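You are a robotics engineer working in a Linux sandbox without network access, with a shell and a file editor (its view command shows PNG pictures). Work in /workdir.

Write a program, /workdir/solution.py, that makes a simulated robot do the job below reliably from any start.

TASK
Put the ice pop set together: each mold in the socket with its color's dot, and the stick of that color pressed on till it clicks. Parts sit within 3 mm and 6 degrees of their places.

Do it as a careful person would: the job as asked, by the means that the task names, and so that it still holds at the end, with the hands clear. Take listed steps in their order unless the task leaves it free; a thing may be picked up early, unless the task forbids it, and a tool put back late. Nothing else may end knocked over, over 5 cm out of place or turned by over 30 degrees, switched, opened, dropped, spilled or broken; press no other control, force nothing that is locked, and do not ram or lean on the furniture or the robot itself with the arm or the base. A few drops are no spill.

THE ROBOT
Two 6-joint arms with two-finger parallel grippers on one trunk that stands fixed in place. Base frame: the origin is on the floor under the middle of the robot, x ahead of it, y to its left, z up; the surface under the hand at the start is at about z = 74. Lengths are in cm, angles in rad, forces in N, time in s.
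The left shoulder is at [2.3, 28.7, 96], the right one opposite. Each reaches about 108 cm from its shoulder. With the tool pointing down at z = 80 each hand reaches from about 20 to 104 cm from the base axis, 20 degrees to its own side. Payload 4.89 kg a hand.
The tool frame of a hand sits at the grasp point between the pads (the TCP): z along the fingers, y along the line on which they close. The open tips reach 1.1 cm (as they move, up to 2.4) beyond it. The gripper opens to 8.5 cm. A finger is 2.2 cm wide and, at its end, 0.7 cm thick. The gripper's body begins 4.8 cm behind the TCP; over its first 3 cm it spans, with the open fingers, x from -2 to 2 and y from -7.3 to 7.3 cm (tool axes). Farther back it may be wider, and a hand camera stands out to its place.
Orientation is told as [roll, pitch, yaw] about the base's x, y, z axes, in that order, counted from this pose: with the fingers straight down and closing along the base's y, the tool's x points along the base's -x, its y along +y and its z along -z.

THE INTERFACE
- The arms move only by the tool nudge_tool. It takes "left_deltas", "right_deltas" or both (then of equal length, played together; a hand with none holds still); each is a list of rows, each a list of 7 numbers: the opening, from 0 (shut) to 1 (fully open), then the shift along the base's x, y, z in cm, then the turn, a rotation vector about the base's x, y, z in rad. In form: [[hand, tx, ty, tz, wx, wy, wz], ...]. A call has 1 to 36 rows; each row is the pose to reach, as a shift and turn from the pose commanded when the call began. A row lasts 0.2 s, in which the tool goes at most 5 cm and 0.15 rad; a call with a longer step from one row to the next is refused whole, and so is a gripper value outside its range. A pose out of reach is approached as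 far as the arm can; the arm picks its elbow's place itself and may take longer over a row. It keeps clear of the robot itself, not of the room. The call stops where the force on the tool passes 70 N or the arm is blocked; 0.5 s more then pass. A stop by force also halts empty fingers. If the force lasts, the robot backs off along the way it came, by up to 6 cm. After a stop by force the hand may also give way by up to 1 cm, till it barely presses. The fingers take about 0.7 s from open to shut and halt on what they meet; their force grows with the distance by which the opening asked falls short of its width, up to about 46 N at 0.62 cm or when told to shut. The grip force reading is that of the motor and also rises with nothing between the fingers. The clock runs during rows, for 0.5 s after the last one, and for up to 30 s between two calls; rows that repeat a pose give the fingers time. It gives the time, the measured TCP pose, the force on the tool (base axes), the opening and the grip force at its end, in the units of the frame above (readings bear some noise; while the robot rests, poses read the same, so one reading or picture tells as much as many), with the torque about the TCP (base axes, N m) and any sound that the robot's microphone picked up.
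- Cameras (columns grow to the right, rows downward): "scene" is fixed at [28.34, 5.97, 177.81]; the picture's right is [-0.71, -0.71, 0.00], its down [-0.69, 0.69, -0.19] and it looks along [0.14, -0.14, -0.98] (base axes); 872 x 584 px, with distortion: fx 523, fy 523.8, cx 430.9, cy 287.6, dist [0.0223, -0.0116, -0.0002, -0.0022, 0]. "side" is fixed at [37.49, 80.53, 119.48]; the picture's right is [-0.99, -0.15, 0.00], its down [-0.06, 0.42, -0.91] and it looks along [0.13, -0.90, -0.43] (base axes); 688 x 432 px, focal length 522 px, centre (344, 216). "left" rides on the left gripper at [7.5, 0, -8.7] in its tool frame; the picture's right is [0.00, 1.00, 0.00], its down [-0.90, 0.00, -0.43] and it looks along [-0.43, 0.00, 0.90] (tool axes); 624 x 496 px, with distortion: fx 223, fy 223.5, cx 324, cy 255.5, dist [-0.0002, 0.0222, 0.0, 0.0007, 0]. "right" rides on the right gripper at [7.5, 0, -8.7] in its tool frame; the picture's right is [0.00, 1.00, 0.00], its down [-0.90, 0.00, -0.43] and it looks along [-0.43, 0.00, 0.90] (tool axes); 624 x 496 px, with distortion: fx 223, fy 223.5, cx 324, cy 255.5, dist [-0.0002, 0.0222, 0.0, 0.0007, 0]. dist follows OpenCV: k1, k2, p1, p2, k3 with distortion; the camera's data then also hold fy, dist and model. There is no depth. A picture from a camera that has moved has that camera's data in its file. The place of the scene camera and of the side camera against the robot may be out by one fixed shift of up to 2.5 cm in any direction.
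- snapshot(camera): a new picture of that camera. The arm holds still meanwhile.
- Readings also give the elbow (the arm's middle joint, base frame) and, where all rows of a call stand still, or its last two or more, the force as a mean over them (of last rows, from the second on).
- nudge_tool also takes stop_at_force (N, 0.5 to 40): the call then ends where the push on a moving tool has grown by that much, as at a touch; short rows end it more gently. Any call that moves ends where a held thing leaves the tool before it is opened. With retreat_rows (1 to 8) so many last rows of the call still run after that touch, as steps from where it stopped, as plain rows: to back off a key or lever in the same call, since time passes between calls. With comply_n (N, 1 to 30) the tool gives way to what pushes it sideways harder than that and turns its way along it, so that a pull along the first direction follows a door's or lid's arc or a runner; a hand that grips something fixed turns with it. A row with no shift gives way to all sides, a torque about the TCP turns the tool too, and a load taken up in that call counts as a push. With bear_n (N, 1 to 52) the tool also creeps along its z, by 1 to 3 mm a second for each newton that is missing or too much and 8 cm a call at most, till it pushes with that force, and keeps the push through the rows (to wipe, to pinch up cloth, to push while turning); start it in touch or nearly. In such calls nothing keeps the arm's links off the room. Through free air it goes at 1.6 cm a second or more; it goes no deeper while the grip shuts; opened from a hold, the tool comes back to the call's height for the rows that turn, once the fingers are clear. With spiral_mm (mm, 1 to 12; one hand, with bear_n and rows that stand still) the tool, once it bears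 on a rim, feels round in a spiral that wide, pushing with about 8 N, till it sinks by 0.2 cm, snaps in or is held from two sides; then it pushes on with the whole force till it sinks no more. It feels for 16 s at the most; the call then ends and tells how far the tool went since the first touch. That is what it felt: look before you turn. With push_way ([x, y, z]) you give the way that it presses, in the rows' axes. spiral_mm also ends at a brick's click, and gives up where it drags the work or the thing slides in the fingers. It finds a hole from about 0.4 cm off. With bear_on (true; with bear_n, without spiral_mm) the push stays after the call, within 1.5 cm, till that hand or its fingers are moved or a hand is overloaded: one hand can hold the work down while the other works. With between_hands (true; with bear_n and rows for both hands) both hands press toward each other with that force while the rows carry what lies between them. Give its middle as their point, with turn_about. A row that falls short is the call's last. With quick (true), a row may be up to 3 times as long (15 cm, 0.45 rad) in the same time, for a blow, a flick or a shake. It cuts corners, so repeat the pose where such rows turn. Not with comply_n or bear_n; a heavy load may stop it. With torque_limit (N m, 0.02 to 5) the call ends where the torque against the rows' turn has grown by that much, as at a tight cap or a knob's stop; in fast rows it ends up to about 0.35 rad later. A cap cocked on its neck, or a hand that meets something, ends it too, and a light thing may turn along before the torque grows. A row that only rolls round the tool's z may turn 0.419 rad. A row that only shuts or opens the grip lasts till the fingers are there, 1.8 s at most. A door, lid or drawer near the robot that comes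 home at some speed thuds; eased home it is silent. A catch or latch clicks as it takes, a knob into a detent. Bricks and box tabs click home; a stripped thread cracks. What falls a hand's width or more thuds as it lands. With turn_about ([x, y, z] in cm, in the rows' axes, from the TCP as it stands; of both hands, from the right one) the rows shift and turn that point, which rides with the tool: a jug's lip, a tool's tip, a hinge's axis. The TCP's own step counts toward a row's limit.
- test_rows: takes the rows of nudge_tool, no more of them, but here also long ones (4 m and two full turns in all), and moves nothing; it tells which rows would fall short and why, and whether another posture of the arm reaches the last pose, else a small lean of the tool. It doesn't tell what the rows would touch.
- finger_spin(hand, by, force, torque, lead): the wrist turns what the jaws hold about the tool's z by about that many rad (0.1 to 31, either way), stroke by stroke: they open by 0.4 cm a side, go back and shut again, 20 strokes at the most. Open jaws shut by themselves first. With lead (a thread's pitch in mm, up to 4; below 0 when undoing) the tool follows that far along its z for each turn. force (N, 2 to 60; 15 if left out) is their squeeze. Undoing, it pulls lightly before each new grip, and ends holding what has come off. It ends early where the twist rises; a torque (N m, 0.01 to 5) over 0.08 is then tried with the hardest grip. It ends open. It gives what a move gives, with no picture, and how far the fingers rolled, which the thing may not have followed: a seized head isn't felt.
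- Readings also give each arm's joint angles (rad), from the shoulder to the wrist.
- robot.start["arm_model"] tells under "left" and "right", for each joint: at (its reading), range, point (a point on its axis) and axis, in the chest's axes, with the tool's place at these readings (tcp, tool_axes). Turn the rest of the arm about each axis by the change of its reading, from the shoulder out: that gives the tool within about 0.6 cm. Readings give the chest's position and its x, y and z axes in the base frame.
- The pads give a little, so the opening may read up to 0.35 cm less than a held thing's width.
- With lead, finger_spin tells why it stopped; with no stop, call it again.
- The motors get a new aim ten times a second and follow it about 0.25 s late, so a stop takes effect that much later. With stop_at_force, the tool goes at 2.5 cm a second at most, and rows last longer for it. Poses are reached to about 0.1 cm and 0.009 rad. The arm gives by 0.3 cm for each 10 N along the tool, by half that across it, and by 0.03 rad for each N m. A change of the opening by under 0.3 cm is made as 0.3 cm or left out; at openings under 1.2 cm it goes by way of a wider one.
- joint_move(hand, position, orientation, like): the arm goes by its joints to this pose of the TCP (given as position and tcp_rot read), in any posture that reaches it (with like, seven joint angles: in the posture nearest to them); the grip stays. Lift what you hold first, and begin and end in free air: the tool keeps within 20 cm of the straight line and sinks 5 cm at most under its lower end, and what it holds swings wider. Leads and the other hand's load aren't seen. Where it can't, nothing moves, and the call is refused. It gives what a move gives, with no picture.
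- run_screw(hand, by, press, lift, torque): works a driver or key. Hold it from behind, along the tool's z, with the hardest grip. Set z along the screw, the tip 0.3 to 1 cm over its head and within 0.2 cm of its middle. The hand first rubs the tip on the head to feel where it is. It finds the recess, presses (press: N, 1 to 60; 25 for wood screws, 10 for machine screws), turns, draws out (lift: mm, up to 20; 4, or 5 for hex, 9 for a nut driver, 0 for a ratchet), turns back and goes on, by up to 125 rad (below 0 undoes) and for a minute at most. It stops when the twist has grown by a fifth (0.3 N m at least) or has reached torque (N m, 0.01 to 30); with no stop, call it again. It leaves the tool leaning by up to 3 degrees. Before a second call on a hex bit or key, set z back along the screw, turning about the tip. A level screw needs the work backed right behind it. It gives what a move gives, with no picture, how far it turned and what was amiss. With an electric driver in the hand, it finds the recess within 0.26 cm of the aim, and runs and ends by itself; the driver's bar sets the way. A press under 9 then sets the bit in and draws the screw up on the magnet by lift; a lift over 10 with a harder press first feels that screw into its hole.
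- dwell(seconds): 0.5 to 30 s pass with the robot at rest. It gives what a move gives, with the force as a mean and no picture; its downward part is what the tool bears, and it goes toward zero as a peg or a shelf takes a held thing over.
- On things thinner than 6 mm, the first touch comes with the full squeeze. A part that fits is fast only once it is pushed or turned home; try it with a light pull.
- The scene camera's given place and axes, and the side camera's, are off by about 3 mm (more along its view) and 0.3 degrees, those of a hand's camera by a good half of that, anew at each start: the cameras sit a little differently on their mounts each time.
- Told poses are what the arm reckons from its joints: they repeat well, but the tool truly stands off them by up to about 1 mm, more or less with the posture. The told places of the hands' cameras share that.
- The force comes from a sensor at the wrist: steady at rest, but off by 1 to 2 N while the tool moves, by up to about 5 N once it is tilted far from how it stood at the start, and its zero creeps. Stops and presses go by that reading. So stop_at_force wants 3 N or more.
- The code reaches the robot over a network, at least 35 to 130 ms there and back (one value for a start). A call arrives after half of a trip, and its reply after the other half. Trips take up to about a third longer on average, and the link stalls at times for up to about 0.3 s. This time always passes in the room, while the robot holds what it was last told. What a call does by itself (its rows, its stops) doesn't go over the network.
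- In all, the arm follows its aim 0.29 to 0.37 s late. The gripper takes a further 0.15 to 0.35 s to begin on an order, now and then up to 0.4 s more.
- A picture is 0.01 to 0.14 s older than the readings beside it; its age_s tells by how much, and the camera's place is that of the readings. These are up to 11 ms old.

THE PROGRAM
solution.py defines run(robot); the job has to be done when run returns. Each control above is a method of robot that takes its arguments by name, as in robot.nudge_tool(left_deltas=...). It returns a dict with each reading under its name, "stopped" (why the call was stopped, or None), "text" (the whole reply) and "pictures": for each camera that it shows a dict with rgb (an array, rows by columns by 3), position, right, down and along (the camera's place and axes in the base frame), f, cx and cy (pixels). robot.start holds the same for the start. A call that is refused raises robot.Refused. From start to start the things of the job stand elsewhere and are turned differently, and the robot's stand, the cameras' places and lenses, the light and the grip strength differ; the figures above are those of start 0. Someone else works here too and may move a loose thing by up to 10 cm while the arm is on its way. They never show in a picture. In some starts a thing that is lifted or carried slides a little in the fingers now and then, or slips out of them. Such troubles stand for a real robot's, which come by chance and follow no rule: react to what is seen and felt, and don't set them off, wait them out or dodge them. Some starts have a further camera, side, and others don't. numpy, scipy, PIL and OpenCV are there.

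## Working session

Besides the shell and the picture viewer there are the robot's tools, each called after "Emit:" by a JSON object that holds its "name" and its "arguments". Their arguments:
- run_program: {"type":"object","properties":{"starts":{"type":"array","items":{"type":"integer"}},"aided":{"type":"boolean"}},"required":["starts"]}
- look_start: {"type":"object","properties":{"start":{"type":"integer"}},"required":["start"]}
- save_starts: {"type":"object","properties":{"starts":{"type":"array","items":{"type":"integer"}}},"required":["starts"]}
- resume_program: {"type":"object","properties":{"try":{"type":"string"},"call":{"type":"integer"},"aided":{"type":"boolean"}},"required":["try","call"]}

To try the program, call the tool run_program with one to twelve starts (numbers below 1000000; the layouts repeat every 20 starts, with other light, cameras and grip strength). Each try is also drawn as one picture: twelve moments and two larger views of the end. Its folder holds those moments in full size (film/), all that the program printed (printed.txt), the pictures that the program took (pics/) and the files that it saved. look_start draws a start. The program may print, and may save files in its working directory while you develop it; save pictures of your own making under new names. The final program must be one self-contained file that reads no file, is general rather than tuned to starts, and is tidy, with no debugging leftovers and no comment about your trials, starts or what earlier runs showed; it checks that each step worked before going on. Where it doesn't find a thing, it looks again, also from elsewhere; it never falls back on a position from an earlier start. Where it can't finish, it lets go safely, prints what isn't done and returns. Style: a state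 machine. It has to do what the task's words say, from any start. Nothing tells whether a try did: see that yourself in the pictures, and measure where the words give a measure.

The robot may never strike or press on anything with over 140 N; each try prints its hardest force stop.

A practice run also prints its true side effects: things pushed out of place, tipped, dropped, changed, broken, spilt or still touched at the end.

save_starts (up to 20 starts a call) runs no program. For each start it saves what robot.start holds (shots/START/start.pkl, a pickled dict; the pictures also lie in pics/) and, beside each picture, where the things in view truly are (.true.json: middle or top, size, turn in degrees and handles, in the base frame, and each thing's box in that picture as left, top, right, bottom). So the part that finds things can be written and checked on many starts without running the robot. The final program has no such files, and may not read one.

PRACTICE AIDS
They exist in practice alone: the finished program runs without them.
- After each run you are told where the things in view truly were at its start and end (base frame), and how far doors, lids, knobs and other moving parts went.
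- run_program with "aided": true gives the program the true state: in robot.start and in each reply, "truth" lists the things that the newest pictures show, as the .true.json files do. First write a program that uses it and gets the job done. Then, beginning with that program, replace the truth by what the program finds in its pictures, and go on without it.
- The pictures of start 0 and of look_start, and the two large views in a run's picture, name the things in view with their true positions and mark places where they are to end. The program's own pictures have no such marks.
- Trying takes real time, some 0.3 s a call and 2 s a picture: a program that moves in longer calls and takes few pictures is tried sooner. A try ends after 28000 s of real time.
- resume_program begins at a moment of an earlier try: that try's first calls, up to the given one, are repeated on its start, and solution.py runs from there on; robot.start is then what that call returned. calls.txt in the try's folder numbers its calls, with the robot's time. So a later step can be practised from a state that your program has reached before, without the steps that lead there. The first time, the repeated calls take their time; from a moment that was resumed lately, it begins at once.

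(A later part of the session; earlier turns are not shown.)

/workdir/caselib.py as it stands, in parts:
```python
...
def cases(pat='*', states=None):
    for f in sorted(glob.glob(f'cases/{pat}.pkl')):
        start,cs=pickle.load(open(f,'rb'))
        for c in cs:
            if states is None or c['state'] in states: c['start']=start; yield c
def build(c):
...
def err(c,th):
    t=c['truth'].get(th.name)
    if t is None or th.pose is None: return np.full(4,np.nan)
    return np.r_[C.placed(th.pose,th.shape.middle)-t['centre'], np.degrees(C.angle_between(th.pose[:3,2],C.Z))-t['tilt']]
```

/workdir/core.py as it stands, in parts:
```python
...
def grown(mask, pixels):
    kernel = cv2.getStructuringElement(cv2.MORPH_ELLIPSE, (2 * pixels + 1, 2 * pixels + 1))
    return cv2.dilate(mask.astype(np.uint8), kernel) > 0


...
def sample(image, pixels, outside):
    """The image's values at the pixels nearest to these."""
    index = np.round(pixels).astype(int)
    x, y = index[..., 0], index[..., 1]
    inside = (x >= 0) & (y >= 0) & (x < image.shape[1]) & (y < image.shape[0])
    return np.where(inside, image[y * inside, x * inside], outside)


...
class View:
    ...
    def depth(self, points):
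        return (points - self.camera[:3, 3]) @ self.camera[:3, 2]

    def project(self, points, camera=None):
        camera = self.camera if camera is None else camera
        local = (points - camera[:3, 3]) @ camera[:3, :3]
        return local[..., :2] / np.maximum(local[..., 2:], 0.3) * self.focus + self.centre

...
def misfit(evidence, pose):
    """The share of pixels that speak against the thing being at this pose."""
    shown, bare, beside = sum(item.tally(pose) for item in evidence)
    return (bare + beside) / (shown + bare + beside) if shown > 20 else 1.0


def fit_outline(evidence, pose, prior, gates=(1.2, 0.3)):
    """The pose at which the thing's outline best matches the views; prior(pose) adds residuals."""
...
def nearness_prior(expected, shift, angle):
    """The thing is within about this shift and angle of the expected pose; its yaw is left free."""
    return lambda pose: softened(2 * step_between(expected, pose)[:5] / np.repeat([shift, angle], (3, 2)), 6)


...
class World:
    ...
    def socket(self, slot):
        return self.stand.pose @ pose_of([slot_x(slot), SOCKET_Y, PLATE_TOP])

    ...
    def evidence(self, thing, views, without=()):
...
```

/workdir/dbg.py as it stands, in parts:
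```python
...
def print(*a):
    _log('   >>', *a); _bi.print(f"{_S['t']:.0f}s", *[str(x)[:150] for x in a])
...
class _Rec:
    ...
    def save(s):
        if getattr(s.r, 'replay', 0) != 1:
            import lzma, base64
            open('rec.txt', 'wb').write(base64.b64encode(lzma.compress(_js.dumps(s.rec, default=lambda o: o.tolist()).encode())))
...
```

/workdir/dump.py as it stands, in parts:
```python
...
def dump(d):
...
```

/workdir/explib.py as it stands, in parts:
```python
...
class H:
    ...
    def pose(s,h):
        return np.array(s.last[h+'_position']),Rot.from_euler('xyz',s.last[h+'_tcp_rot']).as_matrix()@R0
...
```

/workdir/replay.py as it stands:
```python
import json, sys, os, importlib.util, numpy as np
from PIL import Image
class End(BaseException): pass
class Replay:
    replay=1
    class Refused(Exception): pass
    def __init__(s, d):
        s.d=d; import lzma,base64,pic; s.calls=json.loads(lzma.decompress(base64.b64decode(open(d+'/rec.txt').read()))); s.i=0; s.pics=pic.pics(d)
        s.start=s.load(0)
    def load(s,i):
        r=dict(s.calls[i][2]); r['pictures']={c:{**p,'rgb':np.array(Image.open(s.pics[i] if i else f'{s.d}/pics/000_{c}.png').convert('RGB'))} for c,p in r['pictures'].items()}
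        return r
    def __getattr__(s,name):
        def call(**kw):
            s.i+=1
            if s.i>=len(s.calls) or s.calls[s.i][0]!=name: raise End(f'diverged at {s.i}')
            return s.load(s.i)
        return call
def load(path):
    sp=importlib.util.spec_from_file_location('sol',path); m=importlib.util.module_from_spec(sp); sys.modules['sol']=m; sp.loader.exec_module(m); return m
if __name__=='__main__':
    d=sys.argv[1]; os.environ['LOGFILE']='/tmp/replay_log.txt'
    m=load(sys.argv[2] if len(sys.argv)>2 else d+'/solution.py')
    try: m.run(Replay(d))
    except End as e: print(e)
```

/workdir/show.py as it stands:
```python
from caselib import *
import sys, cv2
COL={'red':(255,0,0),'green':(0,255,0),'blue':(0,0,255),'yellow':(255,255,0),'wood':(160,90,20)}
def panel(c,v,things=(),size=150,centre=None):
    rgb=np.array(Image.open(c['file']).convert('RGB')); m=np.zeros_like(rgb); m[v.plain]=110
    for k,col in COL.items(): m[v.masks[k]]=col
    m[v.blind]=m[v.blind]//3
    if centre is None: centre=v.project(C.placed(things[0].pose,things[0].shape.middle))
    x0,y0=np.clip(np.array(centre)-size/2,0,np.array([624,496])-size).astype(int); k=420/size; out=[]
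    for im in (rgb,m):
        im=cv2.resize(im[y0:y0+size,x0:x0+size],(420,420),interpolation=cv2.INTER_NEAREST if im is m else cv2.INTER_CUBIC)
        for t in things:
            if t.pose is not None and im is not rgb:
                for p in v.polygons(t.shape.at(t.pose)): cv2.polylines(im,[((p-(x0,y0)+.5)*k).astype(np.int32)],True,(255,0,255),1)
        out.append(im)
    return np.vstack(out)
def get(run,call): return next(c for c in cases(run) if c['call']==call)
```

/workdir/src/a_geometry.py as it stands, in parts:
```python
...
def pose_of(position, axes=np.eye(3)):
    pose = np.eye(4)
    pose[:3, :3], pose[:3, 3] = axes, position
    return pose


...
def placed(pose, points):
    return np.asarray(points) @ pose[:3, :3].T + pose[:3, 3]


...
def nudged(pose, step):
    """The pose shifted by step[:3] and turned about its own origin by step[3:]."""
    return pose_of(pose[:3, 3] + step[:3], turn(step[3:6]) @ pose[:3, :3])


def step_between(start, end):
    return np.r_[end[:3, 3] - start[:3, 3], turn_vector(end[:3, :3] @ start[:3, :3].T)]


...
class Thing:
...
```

Emit:
{"name": "run_program", "arguments": {"starts": [100,101,102,103,104,105,106,107,108,109]}}

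```text
start 100: the program ran to its end; ended at 397 s after 255 calls; force stops 0; side effects: none; picture: runs/017_start100/film.png
truly, at the start (base frame, cm): ice pop stand middle [58.2, -2.7, 75.8], turned 94.0 degrees; red ice pop mold middle [46.7, 38.3, 78.2], turned -54.0 degrees; yellow ice pop mold middle [48.7, 17.3, 78.2], turned 96.0 degrees; green ice pop mold middle [61.2, 16.2, 78.2], turned -44.0 degrees; blue ice pop mold middle [50.2, 26.1, 78.2], turned -10.0 degrees; yellow ice pop stick middle [42.9, -3.9, 76.6], turned 111.0 degrees; green ice pop stick middle [50.7, -40.3, 76.6], turned 82.0 degrees; red ice pop stick middle [66.7, -37.0, 76.6], turned -16.0 degrees; blue ice pop stick middle [48.6, -26.7, 76.6], turned 106.0 degrees; drying block middle [58.0, -29.0, 77.0], turned -90.0 degrees; ice pop leaflet middle [87.7, -8.6, 87.3], turned -94.0 degrees
truly, at the end (base frame, cm): ice pop stand middle [58.2, -2.7, 75.8], turned 94.0 degrees; red ice pop mold middle [57.7, -5.9, 79.0], turned -157.0 degrees; yellow ice pop mold middle [56.7, 6.6, 79.0], turned -109.0 degrees; green ice pop mold middle [58.1, -12.2, 79.0], turned -56.0 degrees; blue ice pop mold middle [57.2, 0.4, 79.0], turned -39.0 degrees; yellow ice pop stick middle [56.7, 6.6, 82.6], turned -86.0 degrees; green ice pop stick middle [58.1, -12.2, 82.6], turned 93.0 degrees; red ice pop stick middle [57.7, -5.9, 82.6], turned 94.0 degrees; blue ice pop stick middle [57.2, 0.4, 82.6], turned -86.0 degrees; drying block middle [58.0, -29.0, 77.0], turned -90.0 degrees; ice pop leaflet middle [87.7, -8.6, 87.3], turned -94.0 degrees
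397s The ice pop set is put together.
397s end 397.4 calls 255 cpu 16.142082193

start 101: the program ran to its end; ended at 402 s after 258 calls; force stops 0; side effects: none; picture: runs/017_start101/film.png
truly, at the start (base frame, cm): ice pop stand middle [57.1, 1.4, 75.8], turned -82.0 degrees; red ice pop mold middle [45.1, 17.1, 78.2], turned 130.0 degrees; yellow ice pop mold middle [81.1, 40.2, 78.2], turned -155.0 degrees; green ice pop mold middle [67.5, 19.8, 78.2], turned 123.0 degrees; blue ice pop mold middle [88.7, 26.1, 78.2], turned 67.0 degrees; yellow ice pop stick middle [64.6, -46.7, 76.6], turned -134.0 degrees; green ice pop stick middle [80.3, -15.7, 76.6], turned -165.0 degrees; red ice pop stick middle [78.8, -25.7, 76.6], turned 80.0 degrees; blue ice pop stick middle [53.8, -23.6, 76.6], turned -126.0 degrees; drying block middle [68.0, -29.0, 77.0], turned -90.0 degrees
truly, at the end (base frame, cm): ice pop stand middle [57.1, 1.6, 75.8], turned -82.0 degrees; red ice pop mold middle [57.4, 4.8, 79.0], turned -116.0 degrees; yellow ice pop mold middle [59.2, -7.6, 79.0], turned 3.0 degrees; green ice pop mold middle [56.4, 11.0, 79.0], turned 99.0 degrees; blue ice pop mold middle [58.2, -1.4, 79.0], turned 41.0 degrees; yellow ice pop stick middle [59.2, -7.6, 82.6], turned 98.0 degrees; green ice pop stick middle [56.4, 11.0, 82.6], turned -82.0 degrees; red ice pop stick middle [57.4, 4.8, 82.6], turned -81.0 degrees; blue ice pop stick middle [58.2, -1.4, 82.6], turned 98.0 degrees; drying block middle [68.0, -29.0, 77.0], turned -90.0 degrees; ice pop leaflet middle [95.6, -7.2, 87.3], turned -84.0 degrees
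402s The ice pop set is put together.
402s end 402.1 calls 258 cpu 18.899373031

start 102: the program ran to its end; ended at 416 s after 272 calls; force stops 0; side effects: none; picture: runs/017_start102/film.png
truly, at the start (base frame, cm): ice pop stand middle [65.0, -4.0, 75.8], turned -92.0 degrees; red ice pop mold middle [49.7, -6.2, 78.2], turned 30.0 degrees; yellow ice pop mold middle [76.9, -1.2, 78.2], turned -103.0 degrees; green ice pop mold middle [86.3, 16.5, 78.2], turned -143.0 degrees; blue ice pop mold middle [61.3, 24.6, 78.2], turned -150.0 degrees; yellow ice pop stick middle [78.7, -42.9, 76.6], turned -119.0 degrees; green ice pop stick middle [77.2, -23.1, 76.6], turned 37.0 degrees; red ice pop stick middle [54.4, -51.1, 76.6], turned 14.0 degrees; blue ice pop stick middle [50.0, -29.2, 76.6], turned 128.0 degrees; drying block middle [68.0, -34.0, 77.0], turned -90.0 degrees; ice pop leaflet middle [94.5, -11.8, 87.3], turned -93.0 degrees
truly, at the end (base frame, cm): ice pop stand middle [65.0, -4.0, 75.8], turned -92.0 degrees; red ice pop mold middle [65.9, -0.8, 79.0], turned -3.0 degrees; yellow ice pop mold middle [65.4, -13.4, 79.0], turned 87.0 degrees; green ice pop mold middle [66.2, 5.4, 79.0], turned -50.0 degrees; blue ice pop mold middle [65.6, -7.1, 79.0], turned 177.0 degrees; yellow ice pop stick middle [65.4, -13.4, 82.6], turned 88.0 degrees; green ice pop stick middle [66.2, 5.4, 82.6], turned -93.0 degrees; red ice pop stick middle [65.9, -0.8, 82.6], turned -92.0 degrees; blue ice pop stick middle [65.6, -7.1, 82.6], turned 88.0 degrees; drying block middle [68.0, -34.0, 77.0], turned -90.0 degrees
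416s The ice pop set is put together.
416s end 415.9 calls 272 cpu 22.994078548

start 103: the program ran to its end; ended at 422 s after 266 calls; force stops 0; side effects: none; picture: runs/017_start103/film.png
truly, at the start (base frame, cm): ice pop stand middle [55.6, 8.4, 75.8], turned 19.0 degrees; red ice pop mold middle [67.7, 29.5, 78.2], turned -162.0 degrees; yellow ice pop mold middle [78.4, 21.1, 78.2], turned 43.0 degrees; green ice pop mold middle [51.9, 28.0, 78.2], turned 52.0 degrees; blue ice pop mold middle [54.2, 35.6, 78.2], turned -37.0 degrees; yellow ice pop stick middle [53.7, -29.2, 76.6], turned -95.0 degrees; green ice pop stick middle [54.4, -8.1, 76.6], turned 70.0 degrees; red ice pop stick middle [76.2, 6.5, 76.6], turned 162.0 degrees; blue ice pop stick middle [77.0, -26.7, 76.6], turned 40.0 degrees; drying block middle [68.0, -19.0, 77.0], turned -90.0 degrees; ice pop leaflet middle [94.2, 16.8, 87.3], turned -90.0 degrees
truly, at the end (base frame, cm): ice pop stand middle [55.6, 8.4, 75.8], turned 19.0 degrees; red ice pop mold middle [52.3, 8.2, 79.0], turned 67.0 degrees; yellow ice pop mold middle [64.2, 12.3, 79.0], turned -164.0 degrees; green ice pop mold middle [46.5, 6.2, 79.0], turned -111.0 degrees; blue ice pop mold middle [58.2, 10.2, 79.0], turned -63.0 degrees; yellow ice pop stick middle [64.2, 12.3, 82.6], turned -161.0 degrees; green ice pop stick middle [46.5, 6.2, 82.6], turned 19.0 degrees; red ice pop stick middle [52.3, 8.2, 82.6], turned -161.0 degrees; blue ice pop stick middle [58.2, 10.2, 82.6], turned -161.0 degrees; drying block middle [68.0, -19.0, 77.0], turned -90.0 degrees; ice pop leaflet middle [94.2, 16.8, 87.3], turned -90.0 degrees
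203s insert: the red stick stopped 0.97 cm above its seat
422s The ice pop set is put together.
422s end 422.0 calls 266 cpu 19.715945367

start 104: the program ran to its end; ended at 398 s after 260 calls; force stops 0; side effects: none; picture: runs/017_start104/film.png
truly, at the start (base frame, cm): ice pop stand middle [49.2, -7.3, 75.8], turned -69.0 degrees; red ice pop mold middle [63.3, -14.9, 78.2], turned -176.0 degrees; yellow ice pop mold middle [59.6, 19.5, 78.2], turned -98.0 degrees; green ice pop mold middle [55.9, 38.0, 78.2], turned 137.0 degrees; blue ice pop mold middle [51.7, 30.4, 78.2], turned -31.0 degrees; yellow ice pop stick middle [65.7, -0.6, 76.6], turned 166.0 degrees; green ice pop stick middle [47.3, -29.1, 76.6], turned -38.0 degrees; red ice pop stick middle [45.9, -52.0, 76.6], turned -171.0 degrees; blue ice pop stick middle [77.4, -37.9, 76.6], turned 172.0 degrees; drying block middle [58.0, -34.0, 77.0], turned -90.0 degrees
truly, at the end (base frame, cm): ice pop stand middle [49.3, -7.3, 75.8], turned -69.0 degrees; red ice pop mold middle [48.8, -4.1, 79.0], turned -150.0 degrees; yellow ice pop mold middle [53.4, -15.8, 79.0], turned 74.0 degrees; green ice pop mold middle [46.6, 1.6, 79.0], turned -136.0 degrees; blue ice pop mold middle [51.1, -9.8, 79.0], turned -99.0 degrees; yellow ice pop stick middle [53.4, -15.8, 82.6], turned 112.0 degrees; green ice pop stick middle [46.6, 1.6, 82.6], turned -68.0 degrees; red ice pop stick middle [48.8, -4.1, 82.6], turned -69.0 degrees; blue ice pop stick middle [51.1, -9.8, 82.6], turned 111.0 degrees; drying block middle [58.0, -34.0, 77.0], turned -90.0 degrees
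113s insert: the yellow mold slipped out of the left hand
398s The ice pop set is put together.
398s end 397.6 calls 260 cpu 19.181805698

start 105: the program ran to its end; ended at 529 s after 332 calls; force stops 0; side effects: none; picture: runs/017_start105/film.png
truly, at the start (base frame, cm): ice pop stand middle [61.8, 4.1, 75.8], turned 0.0 degrees; red ice pop mold middle [84.6, 22.9, 78.2], turned 127.0 degrees; yellow ice pop mold middle [70.8, 15.8, 78.2], turned -119.0 degrees; green ice pop mold middle [76.8, 33.2, 78.2], turned 177.0 degrees; blue ice pop mold middle [59.6, 24.6, 78.2], turned -78.0 degrees; yellow ice pop stick middle [80.5, 7.9, 76.6], turned -132.0 degrees; green ice pop stick middle [70.9, -14.9, 76.6], turned -163.0 degrees; red ice pop stick middle [58.0, -8.0, 76.6], turned 95.0 degrees; blue ice pop stick middle [90.4, -30.2, 76.5], turned -3.0 degrees; drying block middle [73.0, -34.0, 77.0], turned -90.0 degrees
truly, at the end (base frame, cm): ice pop stand middle [61.8, 4.1, 75.8], turned 0.0 degrees; red ice pop mold middle [58.6, 4.9, 79.0], turned 120.0 degrees; yellow ice pop mold middle [71.1, 5.0, 79.0], turned -87.0 degrees; green ice pop mold middle [52.5, 4.8, 79.0], turned 77.0 degrees; blue ice pop mold middle [64.8, 4.8, 79.0], turned -111.0 degrees; yellow ice pop stick middle [71.1, 5.0, 82.6], turned 180.0 degrees; green ice pop stick middle [52.5, 4.8, 82.6], turned -180.0 degrees; red ice pop stick middle [58.6, 4.9, 82.6], turned 170.0 degrees; blue ice pop stick middle [64.8, 4.8, 82.6], turned 1.0 degrees; drying block middle [73.0, -34.0, 77.0], turned -90.0 degrees
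85s carry: the green mold slipped out of the left hand
400s hand_over: the blue stick slipped out of the right hand
454s carry: the blue stick slipped out of the left hand
529s The ice pop set is put together.
529s end 528.8 calls 332 cpu 28.74559316

start 106: the program ran to its end; ended at 379 s after 253 calls; force stops 0; side effects: none; picture: runs/017_start106/film.png
truly, at the start (base frame, cm): ice pop stand middle [51.3, 9.9, 75.8], turned 95.0 degrees; red ice pop mold middle [53.7, 35.1, 78.2], turned 5.0 degrees; yellow ice pop mold middle [64.9, 30.0, 78.2], turned 174.0 degrees; green ice pop mold middle [39.8, 31.7, 78.2], turned -69.0 degrees; blue ice pop mold middle [57.7, 28.1, 78.2], turned 174.0 degrees; yellow ice pop stick middle [66.3, 15.1, 76.6], turned -99.0 degrees; green ice pop stick middle [71.0, 1.4, 76.6], turned -112.0 degrees; red ice pop stick middle [71.9, -40.0, 76.6], turned 169.0 degrees; blue ice pop stick middle [72.4, -22.2, 76.6], turned -91.0 degrees; drying block middle [58.0, -24.0, 77.0], turned -90.0 degrees
truly, at the end (base frame, cm): ice pop stand middle [51.3, 9.9, 75.8], turned 95.0 degrees; red ice pop mold middle [50.7, 6.7, 79.0], turned -84.0 degrees; yellow ice pop mold middle [49.6, 19.2, 79.0], turned -57.0 degrees; green ice pop mold middle [51.2, 0.7, 79.0], turned -93.0 degrees; blue ice pop mold middle [50.2, 13.1, 79.0], turned 153.0 degrees; yellow ice pop stick middle [49.6, 19.2, 82.6], turned -86.0 degrees; green ice pop stick middle [51.2, 0.7, 82.6], turned 95.0 degrees; red ice pop stick middle [50.7, 6.7, 82.6], turned 94.0 degrees; blue ice pop stick middle [50.2, 13.1, 82.6], turned -85.0 degrees; drying block middle [58.0, -24.0, 77.0], turned -90.0 degrees
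378s The ice pop set is put together.
378s end 378.5 calls 253 cpu 17.634233977

start 107: the program ran to its end; ended at 407 s after 258 calls; force stops 0; side effects: none; picture: runs/017_start107/film.png
truly, at the start (base frame, cm): ice pop stand middle [45.7, 3.0, 75.8], turned -70.0 degrees; red ice pop mold middle [69.7, 31.6, 78.2], turned -19.0 degrees; yellow ice pop mold middle [68.7, 3.4, 78.2], turned -93.0 degrees; green ice pop mold middle [58.8, 44.9, 78.2], turned -155.0 degrees; blue ice pop mold middle [44.6, 24.6, 78.2], turned -129.0 degrees; yellow ice pop stick middle [40.0, -41.9, 76.6], turned 145.0 degrees; green ice pop stick middle [66.3, -6.6, 76.6], turned 0.0 degrees; red ice pop stick middle [41.3, -25.2, 76.6], turned -72.0 degrees; blue ice pop stick middle [71.5, -32.9, 76.6], turned 100.0 degrees; drying block middle [58.0, -24.0, 77.0], turned -90.0 degrees; ice pop leaflet middle [85.5, 2.2, 87.3], turned -95.0 degrees
truly, at the end (base frame, cm): ice pop stand middle [45.7, 3.0, 75.8], turned -70.0 degrees; red ice pop mold middle [45.3, 6.3, 79.0], turned 79.0 degrees; yellow ice pop mold middle [49.7, -5.5, 79.0], turned 94.0 degrees; green ice pop mold middle [43.2, 12.0, 79.0], turned -57.0 degrees; blue ice pop mold middle [47.5, 0.4, 79.0], turned -144.0 degrees; yellow ice pop stick middle [49.7, -5.5, 82.6], turned 111.0 degrees; green ice pop stick middle [43.2, 12.0, 82.6], turned -69.0 degrees; red ice pop stick middle [45.3, 6.3, 82.6], turned -70.0 degrees; blue ice pop stick middle [47.5, 0.4, 82.6], turned 110.0 degrees; drying block middle [58.0, -24.0, 77.0], turned -90.0 degrees; ice pop leaflet middle [85.5, 2.2, 87.3], turned -95.0 degrees
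407s The ice pop set is put together.
407s end 406.7 calls 258 cpu 19.109653628

start 108: the program ran to its end; ended at 398 s after 255 calls; force stops 0; side effects: none; picture: runs/017_start108/film.png
truly, at the start (base frame, cm): ice pop stand middle [50.3, 8.0, 75.8], turned -158.0 degrees; red ice pop mold middle [80.4, 28.7, 78.2], turned -11.0 degrees; yellow ice pop mold middle [70.2, 7.9, 78.2], turned -78.0 degrees; green ice pop mold middle [77.4, 17.9, 78.2], turned 26.0 degrees; blue ice pop mold middle [54.5, 27.9, 78.2], turned -81.0 degrees; yellow ice pop stick middle [71.3, -16.3, 76.6], turned 89.0 degrees; green ice pop stick middle [46.9, -25.6, 76.6], turned 2.0 degrees; red ice pop stick middle [52.9, -14.2, 76.6], turned 3.0 degrees; blue ice pop stick middle [74.5, -30.5, 76.6], turned -42.0 degrees; drying block middle [63.0, -29.0, 77.0], turned -90.0 degrees
truly, at the end (base frame, cm): ice pop stand middle [50.2, 8.0, 75.8], turned -158.0 degrees; red ice pop mold middle [53.4, 8.4, 79.0], turned 12.0 degrees; yellow ice pop mold middle [41.8, 3.8, 79.0], turned 101.0 degrees; green ice pop mold middle [59.1, 10.6, 79.0], turned 2.0 degrees; blue ice pop mold middle [47.6, 6.1, 79.0], turned -106.0 degrees; yellow ice pop stick middle [41.8, 3.8, 82.6], turned 22.0 degrees; green ice pop stick middle [59.1, 10.6, 82.6], turned -158.0 degrees; red ice pop stick middle [53.4, 8.4, 82.6], turned -158.0 degrees; blue ice pop stick middle [47.6, 6.1, 82.6], turned 22.0 degrees; drying block middle [63.0, -29.0, 77.0], turned -90.0 degrees; ice pop leaflet middle [92.1, -5.5, 87.3], turned -92.0 degrees
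398s The ice pop set is put together.
398s end 398.0 calls 255 cpu 17.900298244

start 109: the program ran to its end; ended at 407 s after 265 calls; force stops 0; side effects: none; picture: runs/017_start109/film.png
truly, at the start (base frame, cm): ice pop stand middle [51.4, 8.9, 75.8], turned -92.0 degrees; red ice pop mold middle [50.3, 33.1, 78.2], turned 133.0 degrees; yellow ice pop mold middle [66.8, 36.4, 78.2], turned -120.0 degrees; green ice pop mold middle [40.3, 7.0, 78.2], turned 47.0 degrees; blue ice pop mold middle [58.0, 34.5, 78.2], turned -100.0 degrees; yellow ice pop stick middle [66.7, 17.5, 76.6], turned -8.0 degrees; green ice pop stick middle [35.7, -21.8, 76.6], turned -144.0 degrees; red ice pop stick middle [64.7, -18.1, 76.6], turned 131.0 degrees; blue ice pop stick middle [46.8, -14.8, 76.6], turned -122.0 degrees; drying block middle [58.0, -19.0, 77.0], turned -90.0 degrees; ice pop leaflet middle [84.4, 1.3, 87.3], turned -89.0 degrees
truly, at the end (base frame, cm): ice pop stand middle [51.4, 8.8, 75.8], turned -92.0 degrees; red ice pop mold middle [52.3, 12.0, 79.0], turned -138.0 degrees; yellow ice pop mold middle [51.9, -0.5, 79.0], turned 45.0 degrees; green ice pop mold middle [52.5, 18.3, 79.0], turned 60.0 degrees; blue ice pop mold middle [52.1, 5.6, 79.0], turned 155.0 degrees; yellow ice pop stick middle [51.9, -0.5, 82.6], turned 89.0 degrees; green ice pop stick middle [52.5, 18.3, 82.6], turned -91.0 degrees; red ice pop stick middle [52.3, 12.0, 82.6], turned -92.0 degrees; blue ice pop stick middle [52.1, 5.6, 82.6], turned 88.0 degrees; drying block middle [57.9, -19.0, 77.0], turned -90.0 degrees; ice pop leaflet middle [84.4, 1.3, 87.3], turned -89.0 degrees
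112s insert: the yellow mold stopped 2.64 cm above its seat
407s The ice pop set is put together.
407s end 406.6 calls 265 cpu 22.925444613
```

```bash
cd /workdir && cut -c1-190 runs/017_start105/log.txt | grep -v "^     [a-z]" | grep -n "stick\|slip\|inspect" | sed -n 1,70p | cut -c1-170
```

```text
17:   >> carry: the green mold slipped out of the left hand
43:[210s #135-135 cpu 0.1] choose red stick: [57.95 -7.9  76.69] tilt 103 | right HAND_OVER along -3.2 open 2.3 tilt 9
44:[216s #135-138 cpu 0.4] approach red stick: [58.01 -7.91 76.53] tilt 107 | right HAND_OVER along -3.2 open 2.3 tilt 1
45:[220s #138-141 cpu 0.5] close_in red stick: [57.99 -7.94 76.6 ] tilt 107 | right HAND_OVER along -3.2 open 2.3 tilt 1
46:[227s #141-145 cpu 0.0] pick right w 0.4 F [-0.4  0.2 -0.3] red stick: [57.96 -7.97 88.11] tilt 107 in-tool [ 3.06 -0.    2.29] [54.79 -0.  ]
47:[244s #145-155 cpu 0.3] hand_over left w 1.2 F [-0.7 -0.2  0.5] red stick: [60.11 -0.06 94.02] tilt 53 in-tool [-0.   0.   3.1] [-0.  0.]
48:[252s #155-158 cpu 0.2] carry left w 1.2 F [-0.1 -0.1  0.7] red stick: [59.05  4.8  90.86] tilt 1 in-tool [-0.23 -0.04  3.04] [-0.83 -0.  ]
49:[260s #158-163 cpu 0.1] insert left w 1.2 F [0.2 0.1 2.3] red stick: [58.76  4.82 82.92] tilt 0 in-tool [-0.22 -0.05  3.01] [-0.9  -0.01]
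51:[265s #163-167 cpu 0.0] press left w 1.2 F [ 0.2  0.2 -0.1] red stick: [58.74  4.85 82.81] tilt 0 in-tool [-0.22 -0.05  3.01] [-0.9  -0.01]
52:[269s #167-171 cpu 0.1] release left w 2.56 F [0.2 0.4 0. ] red stick: [58.76  4.84 82.6 ] tilt 0
53:[269s #171-171 cpu 0.1] choose green stick: [ 70.84 -14.82  76.98] tilt 107 | right HAND_OVER along -3.2 open 2.3 tilt 3
54:[271s #171-173 cpu 0.3] approach green stick: [ 70.87 -14.83  76.53] tilt 106 | right HAND_OVER along -3.2 open 2.3 tilt 2
55:[274s #173-176 cpu 0.5] close_in green stick: [ 70.9  -14.82  76.56] tilt 106 | right HAND_OVER along -3.2 open 2.3 tilt 0
56:[282s #176-180 cpu 0.0] pick right w 0.4 F [-0.2 -0.1  0.1] green stick: [ 70.9  -14.84  92.59] tilt 106 in-tool [3.07 0.   2.24] [55.02  0.  ]
57:[302s #180-191 cpu 0.3] hand_over left w 1.2 F [-0.1  0.4  0.2] green stick: [60.04 -0.03 94.15] tilt 54 in-tool [-0.   0.   3.1] [-0.  0.]
58:[310s #191-194 cpu 0.2] carry left w 1.2 F [0.2 0.1 0. ] green stick: [52.7   4.75 95.43] tilt 1 in-tool [-0.29 -0.05  3.05] [-0.64 -0.01]
59:[317s #194-199 cpu 0.1] insert left w 1.2 F [0.1 0.2 1. ] green stick: [52.62  4.73 83.01] tilt 0 in-tool [-0.29 -0.06  3.09] [ 1.52 -0.  ]
61:[323s #199-204 cpu 0.0] press left w 1.2 F [-0.1 -0.1  0.1] green stick: [52.63  4.78 82.95] tilt 0 in-tool [-0.29 -0.06  3.09] [ 1.52 -0.  ]
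62:[327s #204-208 cpu 0.1] release left w 2.56 F [-0.1 -0.1 -0.1] green stick: [52.63  4.78 82.6 ] tilt 0
63:[327s #208-208 cpu 0.1] choose yellow stick: [80.26  8.01 76.97] tilt 111 | left HAND_OVER along -3.2 open 2.3 tilt 16
64:[330s #208-210 cpu 0.3] approach yellow stick: [80.55  7.94 76.54] tilt 106 | left HAND_OVER along -3.2 open 2.3 tilt 1
65:[334s #210-213 cpu 0.8] close_in yellow stick: [80.57  7.85 76.7 ] tilt 108 | left HAND_OVER along -3.2 open 2.3 tilt 4
66:[342s #213-217 cpu 0.0] pick left w 0.4 F [0.  0.2 0. ] yellow stick: [80.53  7.86 92.68] tilt 108 in-tool [3.04 0.   2.36] [54.36  0.  ]
67:[359s #217-227 cpu 0.3] hand_over right w 1.2 F [0.1 1.9 0.3] yellow stick: [60.05 -0.   94.03] tilt 52 in-tool [ 0.  -0.   3.1] [ 0. -0.]
68:[366s #227-230 cpu 0.1] carry right w 1.2 F [ 0.   0.  -0.5] yellow stick: [71.46  5.08 95.39] tilt 0 in-tool [-0.03  0.09  3.05] [-0.04 -0.01]
69:[374s #230-235 cpu 0.1] insert right w 1.2 F [0.3 0.  1.2] yellow stick: [71.07  5.06 82.92] tilt 0 in-tool [-0.06  0.06  3.03] [-0.34  0.02]
71:[378s #235-238 cpu 0.0] press right w 1.2 F [ 0.4  0.1 -0.5] yellow stick: [71.13  5.07 82.86] tilt 0 in-tool [-0.06  0.06  3.03] [-0.34  0.02]
72:[382s #238-242 cpu 0.1] release right w 2.56 F [-0.1  0.2 -0.6] yellow stick: [71.11  5.07 82.59] tilt 0
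73:[382s #242-242 cpu 0.1] choose blue stick: [ 90.4  -29.93  76.88] tilt 106 | right HAND_OVER along -3.2 open 2.3 tilt 9
74:[385s #242-244 cpu 0.3] approach blue stick: [ 90.42 -30.03  76.52] tilt 105 | right HAND_OVER along -3.2 open 2.3 tilt 4
75:[389s #244-247 cpu 0.4] close_in blue stick: [ 90.45 -30.01  76.54] tilt 105 | right HAND_OVER along -3.2 open 2.3 tilt 7
76:[396s #247-251 cpu 0.0] pick right w 0.4 F [ 0.3  0.2 -0.3] blue stick: [ 90.43 -29.95  92.57] tilt 105 in-tool [-3.09  0.    2.17] [-55.36   0.  ]
78:[400s #251-252 cpu 0.1] hand_over right w 0.0 F [0.3 1.9 0.3] blue stick: [61.04 -0.96 93.95] tilt 54 in-tool [-3.09  0.    2.17] [-55.36   0.  ]
79:   >> hand_over: the blue stick slipped out of the right hand
80:[402s #252-254 cpu 0.0] recover right w 2.0 F [ 0.3  1.9 -0.1] blue stick: None
81:[402s #254-254 cpu 0.0] choose blue stick: None | right HAND_OVER along -3.2 open 2.3 tilt 7
83:[414s #262-262 cpu 0.1] choose blue stick: [61.75 -5.07 76.78] tilt 108 | right HAND_OVER along -3.2 open 3.0 tilt 10
84:[418s #262-264 cpu 0.3] approach blue stick: [61.84 -5.11 76.55] tilt 108 | right HAND_OVER along -3.2 open 3.0 tilt 12
85:[422s #264-267 cpu 0.5] close_in blue stick: [61.83 -5.12 76.6 ] tilt 108 | right HAND_OVER along -3.2 open 3.0 tilt 12
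86:[429s #267-271 cpu 0.0] pick right w 1.24 F [ 0.1  0.3 -0.8] blue stick: [61.84 -5.13 92.68] tilt 108 in-tool [ 3.03 -0.    2.37] [54.29 -0.  ]
87:[447s #271-281 cpu 0.3] hand_over left w 1.2 F [-0.2  0.2  0.5] blue stick: [ 52.04 -10.02  94.  ] tilt 53 in-tool [-0.   0.   3.1] [-0.  0.]
89:[454s #281-283 cpu 0.1] carry left w 0.0 F [-0.3  0.1  0.3] blue stick: [58.87 -2.24 94.37] tilt 27 in-tool [-0.   0.   3.1] [-0.  0.]
90:   >> carry: the blue stick slipped out of the left hand
91:[455s #283-284 cpu 0.0] recover left w 2.0 F [-0.5  0.2  0.3] blue stick: None
92:[455s #284-284 cpu 0.0] choose blue stick: None | right HAND_OVER along -3.2 open 3.0 tilt 12
94:[464s #292-292 cpu 0.1] choose blue stick: [60.35 -6.31 76.77] tilt 112 | right HAND_OVER along -3.2 open 3.0 tilt 12
95:[468s #292-294 cpu 0.3] approach blue stick: [60.34 -6.29 76.77] tilt 113 | right HAND_OVER along -3.2 open 3.0 tilt 10
96:[471s #294-297 cpu 0.5] close_in blue stick: [60.4  -6.31 76.64] tilt 114 | right HAND_OVER along -3.2 open 3.0 tilt 9
97:[478s #297-301 cpu 0.0] pick right w 1.24 F [ 0.3  0.1 -0.2] blue stick: [60.36 -6.32 92.77] tilt 114 in-tool [2.92 0.   2.65] [52.32  0.  ]
98:[496s #301-311 cpu 0.3] hand_over left w 1.2 F [-0.3  0.7  0.3] blue stick: [ 52.08 -10.09  94.1 ] tilt 56 in-tool [-0.   0.   3.1] [-0.  0.]
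99:[503s #311-314 cpu 0.1] carry left w 1.2 F [ 0.5  0.5 -0.6] blue stick: [64.93  5.38 95.46] tilt 0 in-tool [-0.14 -0.04  3.04] [-0.41 -0.01]
100:[510s #314-319 cpu 0.1] insert left w 1.2 F [0.5 0.3 1. ] blue stick: [64.99  4.74 82.82] tilt 0 in-tool [-0.12 -0.03  3.01] [-0.14 -0.01]
102:[517s #319-324 cpu 0.0] press left w 1.2 F [0.7 0.7 0. ] blue stick: [64.95  4.78 82.79] tilt 0 in-tool [-0.12 -0.03  3.01] [-0.14 -0.01]
103:[521s #324-328 cpu 0.1] release left w 2.56 F [ 0.   0.8 -0.2] blue stick: [65.    4.79 82.59] tilt 0
104:[521s #328-328 cpu 0.0] choose blue stick: [65.    4.79 82.59] tilt 0 | right HAND_OVER along -3.2 open 3.0 tilt 9
105:[523s #328-330 cpu 0.2] inspect left w 8.53 F [0.2 0.6 0.2] blue stick: [65.04  4.77 82.59] tilt 0
```

View /workdir/runs/017_start105/film.png

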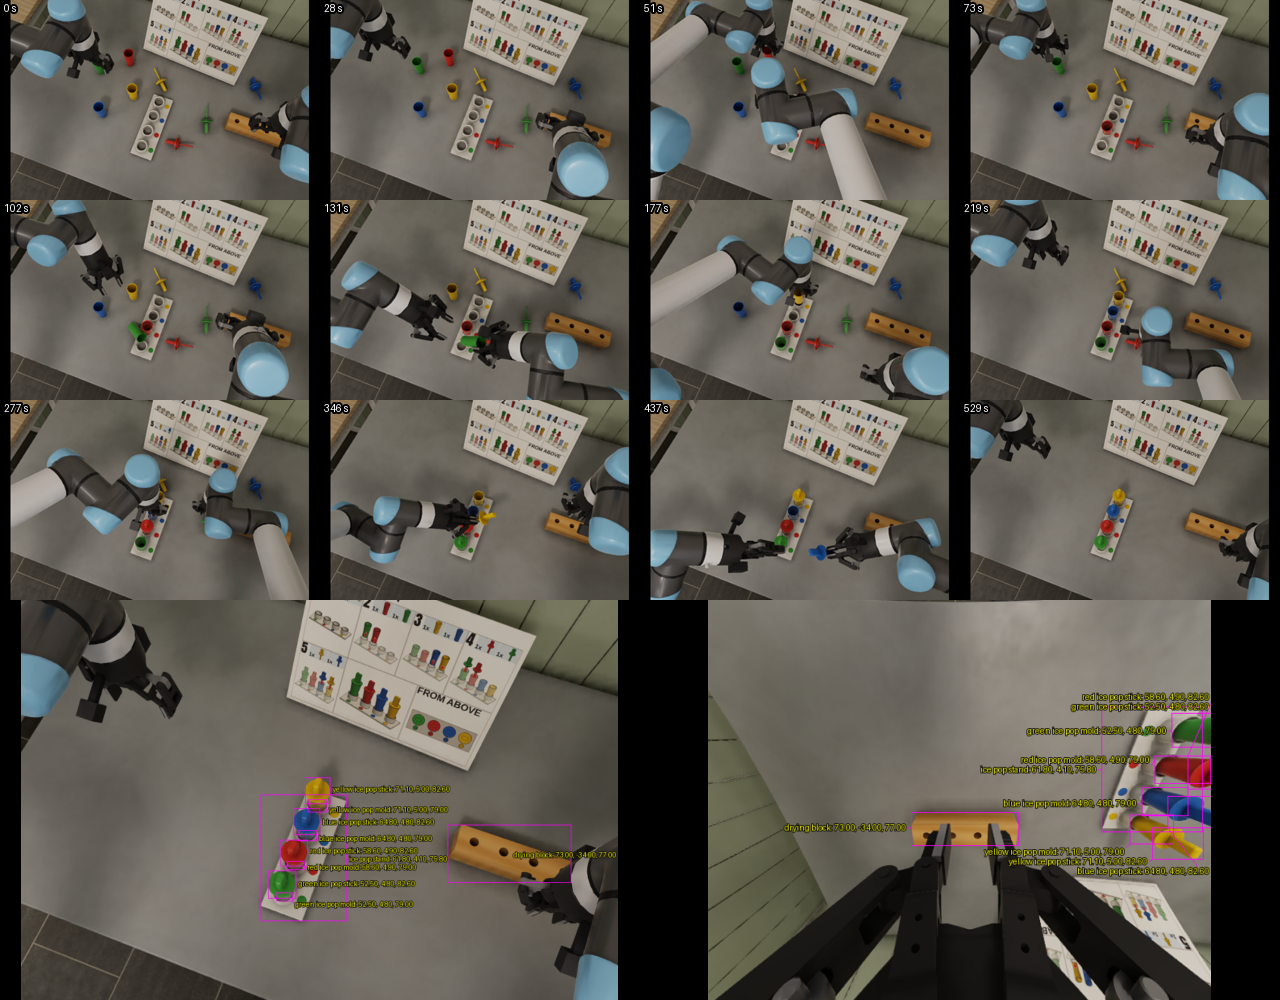

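```bash
cd /workdir && python dump.py runs/017_start105 && cat > t2.py <<'EOF'
from show import *
P=[]
for c in cases('017_start105'):
    if c['call']<170: continue
    j,h,v=build(c); w=j.world; s=w.sticks['red']; goal=C.pose_of(C.placed(w.socket(1),8.5*C.Z),w.stand.pose[:3,:3])
    top=C.placed(goal,4.5*C.Z); px=v.project(top); d=v.depth(top)
    if not(0<d<40 and 20<px[0]<600 and 20<px[1]<470) or C.sample(v.blind,px,True): continue
    # rectify onto the plane of the handle's top
    g=np.linspace(-4,4,160); gx,gy=np.meshgrid(g,g); pts=C.placed(goal,np.stack([gx,gy,np.full_like(gx,4.5)],-1)); uv=v.project(pts).astype(np.float32)
    im=cv2.remap(np.array(Image.open(c['file']).convert('RGB')),uv[...,0],uv[...,1],cv2.INTER_CUBIC)
    im=np.clip(im*1.4,0,255).astype(np.uint8); cv2.putText(im,f"{c['call']} {c['state']}",(2,12),0,0.45,(255,255,255),1); P.append(im)
print(len(P)); P+= [P[0]*0]*(-len(P)%7)
Image.fromarray(np.vstack([np.hstack(P[i:i+7]) for i in range(0,len(P),7)])).save('v/a.png')
EOF
python t2.py
```

```text
runs/017_start105 83
22
```

View /workdir/v/a.png

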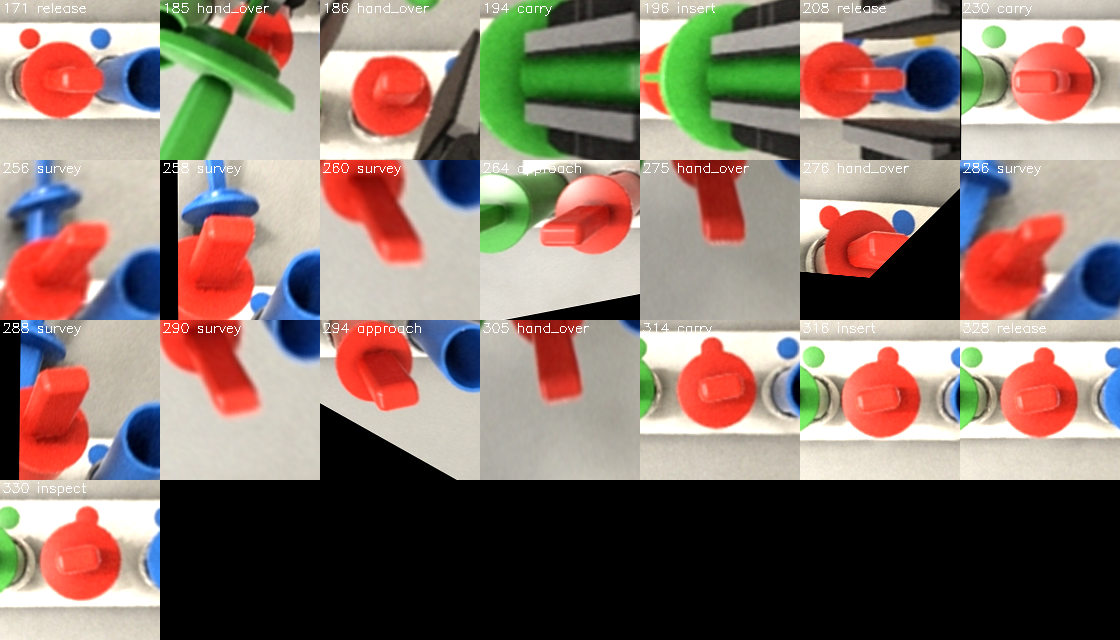

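```bash
cd /workdir && cat > e7.py <<'EOF'
from caselib import *
import sys,pickle
rows=[]
for c in cases(sys.argv[1],('survey','approach','close_in','inspect','release','hand_over')):
    if not any(f for n,(p,f) in c['things'].items() if 'stick' in n): continue
    j,h,v=build(c); w=j.world
    if abs(err(c,w.stand)[:2]).max()>1: continue
    for k in C.COLOURS:
        s,m=w.sticks[k],w.molds[k]
        if not s.fitted: continue
        goal=C.pose_of(C.placed(w.goal(m),8.5*C.Z),w.stand.pose[:3,:3]); top=C.placed(goal,4.5*C.Z); px=v.project(top)
        ray=(v.camera[:3,3]-top)@goal[:3,:3]; d=np.linalg.norm(ray)
        if d>38 or v.depth(top)<5 or C.sample(C.grown(v.blind,12),px,True): continue
        pop=C.Thing('pop',C.POP,k,goal); ev=w.evidence(pop,[v],(s,m))
        fits=[]
        for yaw in (0.1,-0.5,0.7,1.5):
            p0=C.nudged(goal,np.r_[0,0,0,0,0,yaw]); p=C.fit_outline(ev,p0,C.nearness_prior(p0,0.1,0.02)); fits.append((C.misfit(ev,p),p))
        mf,p=min(fits,key=lambda f:f[0]); y=(np.degrees(C.step_between(goal,p)[5])+90)%180-90
        y0=(np.degrees(C.step_between(goal,fits[0][1])[5])+90)%180-90
        rows.append((c['run'][5:],c['call'],k,d,np.degrees(np.arctan2(np.hypot(*ray[:2]),ray[2])),np.degrees(np.arctan2(abs(ray[1]),abs(ray[0]))),mf,y,y0))
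pickle.dump(rows,open(sys.argv[2],'wb'))
EOF
(python e7.py '01[12]*' /tmp/r1.pkl & (python e7.py '016*' /tmp/r2.pkl; python e7.py '017*' /tmp/r3.pkl); wait)
python - <<'EOF'
import pickle,numpy as np
np.set_printoptions(precision=1,suppress=True,linewidth=200)
R=pickle.load(open('/tmp/r1.pkl','rb'))+pickle.load(open('/tmp/r2.pkl','rb'))
A=np.array([r[3:] for r in R]); A=A[A[:,3]<0.12]
for lo,hi in((0,20),(20,32),(32,45),(45,60),(60,90)):
  for a,b in((0,30),(30,60),(60,91)):
    s=A[(A[:,1]>=lo)&(A[:,1]<hi)&(A[:,2]>=a)&(A[:,2]<b)]
    if len(s): print('oblique',lo,hi,'bearing',a,b,len(s),'|yaw| 50/90/max',np.percentile(abs(s[:,4]),[50,90,100]),' from near',np.percentile(abs(s[:,5]),[50,90,100]))
for r in pickle.load(open('/tmp/r3.pkl','rb')):
    if r[2]=='red' and r[4]>30: print(r[1],np.array(r[3:]))
EOF
```

```text
oblique 0 20 bearing 0 30 59 |yaw| 50/90/max [ 6.7 40.4 88.4]  from near [5.1 6.1 9.2]
oblique 0 20 bearing 30 60 15 |yaw| 50/90/max [29.5 39.7 40.6]  from near [5.4 6.8 9.5]
oblique 20 32 bearing 0 30 14 |yaw| 50/90/max [ 5.  12.6 20.5]  from near [ 4.8  8.3 10.3]
oblique 20 32 bearing 30 60 4 |yaw| 50/90/max [0.8 3.9 5.1]  from near [0.9 3.8 5.1]
oblique 20 32 bearing 60 91 2 |yaw| 50/90/max [0.3 0.3 0.3]  from near [0.3 0.3 0.3]
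oblique 32 45 bearing 0 30 41 |yaw| 50/90/max [ 1.6  7.8 30.5]  from near [ 1.3  7.4 12.2]
oblique 32 45 bearing 30 60 17 |yaw| 50/90/max [0.8 2.6 3.5]  from near [0.7 2.6 3. ]
oblique 32 45 bearing 60 91 11 |yaw| 50/90/max [0.6 1.8 2. ]  from near [0.7 1.8 2. ]
oblique 45 60 bearing 0 30 13 |yaw| 50/90/max [ 3.2  9.8 11.8]  from near [ 3.2  9.9 11.7]
oblique 45 60 bearing 30 60 17 |yaw| 50/90/max [1.4 2.6 3.1]  from near [1.3 2.6 3.1]
oblique 45 60 bearing 60 91 4 |yaw| 50/90/max [2.2 3.8 4. ]  from near [2.9 4.3 4.4]
oblique 60 90 bearing 0 30 1 |yaw| 50/90/max [0.9 0.9 0.9]  from near [0.8 0.8 0.8]
oblique 60 90 bearing 30 60 3 |yaw| 50/90/max [2.9 5.1 5.7]  from near [2.9 5.1 5.7]
oblique 60 90 bearing 60 91 3 |yaw| 50/90/max [ 7.1 26.5 31.4]  from near [ 4.9 13.4 15.5]
185 [20.3 31.9 69.5  0.   6.4  6.4]
208 [ 21.   33.9   0.1   0.  -13.1   8.5]
258 [30.8 37.4 65.4  0.   2.   2. ]
264 [20.  30.6 33.3  0.   1.3  1.2]
275 [27.3 51.  79.4  0.   0.2  0. ]
288 [30.5 36.9 64.1  0.  -4.6 -4.6]
294 [20.4 33.2 55.5  0.  -9.8 -9.8]
305 [27.7 52.  80.4  0.  -5.5 -5.5]
```

```bash
cd /workdir && for s in 103 109 104; do grep -B4 -A7 ">> insert" runs/017_start$s/log.txt | grep -v "^     [a-z]" | cut -c1-175; echo; done
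```

```text
[163s #112-115 cpu 0.5] close_in red stick: [76.3   6.54 76.63] tilt 108 | left HAND_OVER along -3.2 open 2.3 tilt 2
[170s #115-119 cpu 0.0] pick left w 0.4 F [-0.3 -0.3 -0.2] red stick: [76.3   6.47 88.18] tilt 108 in-tool [ 3.04 -0.    2.35] [54.43 -0.  ]
[188s #119-129 cpu 0.3] hand_over right w 1.21 F [-2.8 -2.   2.4] red stick: [59.96 -0.1  93.87] tilt 55 in-tool [-0.   0.   3.1] [-0.  0.]
[196s #129-132 cpu 0.2] carry right w 1.21 F [-0.4 -0.1  0.1] red stick: [52.16  8.25 90.97] tilt 1 in-tool [0.14 0.02 2.97] [-1.3 -0. ]
   >> insert: the red stick stopped 0.97 cm above its seat
[204s #132-138 cpu 0.1] insert right w 1.21 F [-0.1 -0.5 -0.1] red stick: [52.24  8.17 90.79] tilt 0 in-tool [0.19 0.03 2.9 ] [-1.42  0.  ]
[205s #138-140 cpu 0.2] carry right w 1.21 F [-0.1  0.   0. ] red stick: [52.1   8.1  90.69] tilt 0 in-tool [0.34 0.03 2.99] [-1.12  0.01]
[230s #140-146 cpu 0.1] insert right w 1.21 F [ 0.5 -1.9 10.1] red stick: [52.24  8.38 83.16] tilt 0 in-tool [0.24 0.05 3.29] [1.79 0.02]
      heard snap
[233s #146-149 cpu 0.0] press right w 1.21 F [ 2.1 -1.5  6.8] red stick: [52.33  8.34 83.02] tilt 1 in-tool [0.24 0.05 3.29] [1.79 0.02]
[237s #149-153 cpu 0.1] release right w 2.56 F [-0.2 -0.1 -0.8] red stick: [52.29  8.25 82.6 ] tilt 0
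[237s #153-153 cpu 0.1] choose green stick: [54.46 -8.06 76.71] tilt 107 | right HAND_OVER along -3.2 open 2.3 tilt 1

[91s #64-66 cpu 0.3] approach yellow mold: [66.88 36.34 78.31] tilt 0 | left FIT along 8.5 open 6.0 tilt 0
[94s #66-69 cpu 0.4] close_in yellow mold: [66.89 36.3  78.39] tilt 0 | left FIT along 8.5 open 6.0 tilt 0
[101s #69-73 cpu 0.0] pick left w 3.92 F [ 0.2 -0.5 -0.6] yellow mold: [66.92 36.27 94.83] tilt 1 in-tool [-0.   -0.    8.59] [-0. -0.]
[108s #73-76 cpu 0.1] carry left w 3.92 F [ 0.2  0.5 -0.2] yellow mold: [52.01 -0.77 94.84] tilt 0 in-tool [-0.13  0.1   8.55] [-0.37  0.06]
   >> insert: the yellow mold stopped 2.64 cm above its seat
[113s #76-81 cpu 0.1] insert left w 3.92 F [ 0.5 -0.6 -0.8] yellow mold: [51.78 -0.47 94.77] tilt 0 in-tool [0.02 0.1  8.48] [-0.97  0.14]
[114s #81-83 cpu 0.1] carry left w 3.92 F [-0.6 -0.3 -0.3] yellow mold: [51.89 -0.58 94.77] tilt 1 in-tool [-0.07  0.1   8.48] [-0.03  0.05]
[137s #83-88 cpu 0.1] insert left w 3.95 F [-3.1  4.7  8.1] yellow mold: [52.22 -0.73 79.03] tilt 1 in-tool [0.05 0.09 8.44] [-0.49  0.11]
[142s #88-92 cpu 0.1] release left w 5.49 F [ 0.1  0.  -0.6] yellow mold: [51.95 -0.62 79.06] tilt 0
[142s #92-92 cpu 0.0] choose yellow mold: [51.95 -0.62 79.06] tilt 0 | left FIT along 8.5 open 6.0 tilt 0
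[150s #92-100 cpu 5.0] survey 

[103s #70-74 cpu 0.0] pick left w 4.0 F [ 0.3 -0.3 -0.5] yellow mold: [59.5  19.54 89.81] tilt 0 in-tool [-0.   -0.    8.59] [-0. -0.]
[111s #74-78 cpu 0.2] carry left w 3.96 F [-0.1  0.3 -0.3] yellow mold: [ 53.39 -15.63  89.86] tilt 0 in-tool [0.08 0.01 8.5 ] [ 0.13 -0.01]
      stopped stopped in row 3 (left hand): the held thing left the tool; the commanded pose is now the measured one
[113s #78-79 cpu 0.0] insert left w 3.64 F [0.2 0.1 0.5] yellow mold: [ 53.45 -15.65  83.33] tilt 0 in-tool [0.08 0.01 8.5 ] [ 0.13 -0.01]
   >> insert: the yellow mold slipped out of the left hand
[116s #79-81 cpu 0.0] recover left w 5.64 F [ 0.6 -0.1 -0.3] yellow mold: None
[116s #81-81 cpu 0.0] choose yellow mold: None | left FIT along 8.5 open 6.0 tilt 0
[124s #81-89 cpu 2.2] survey 
```

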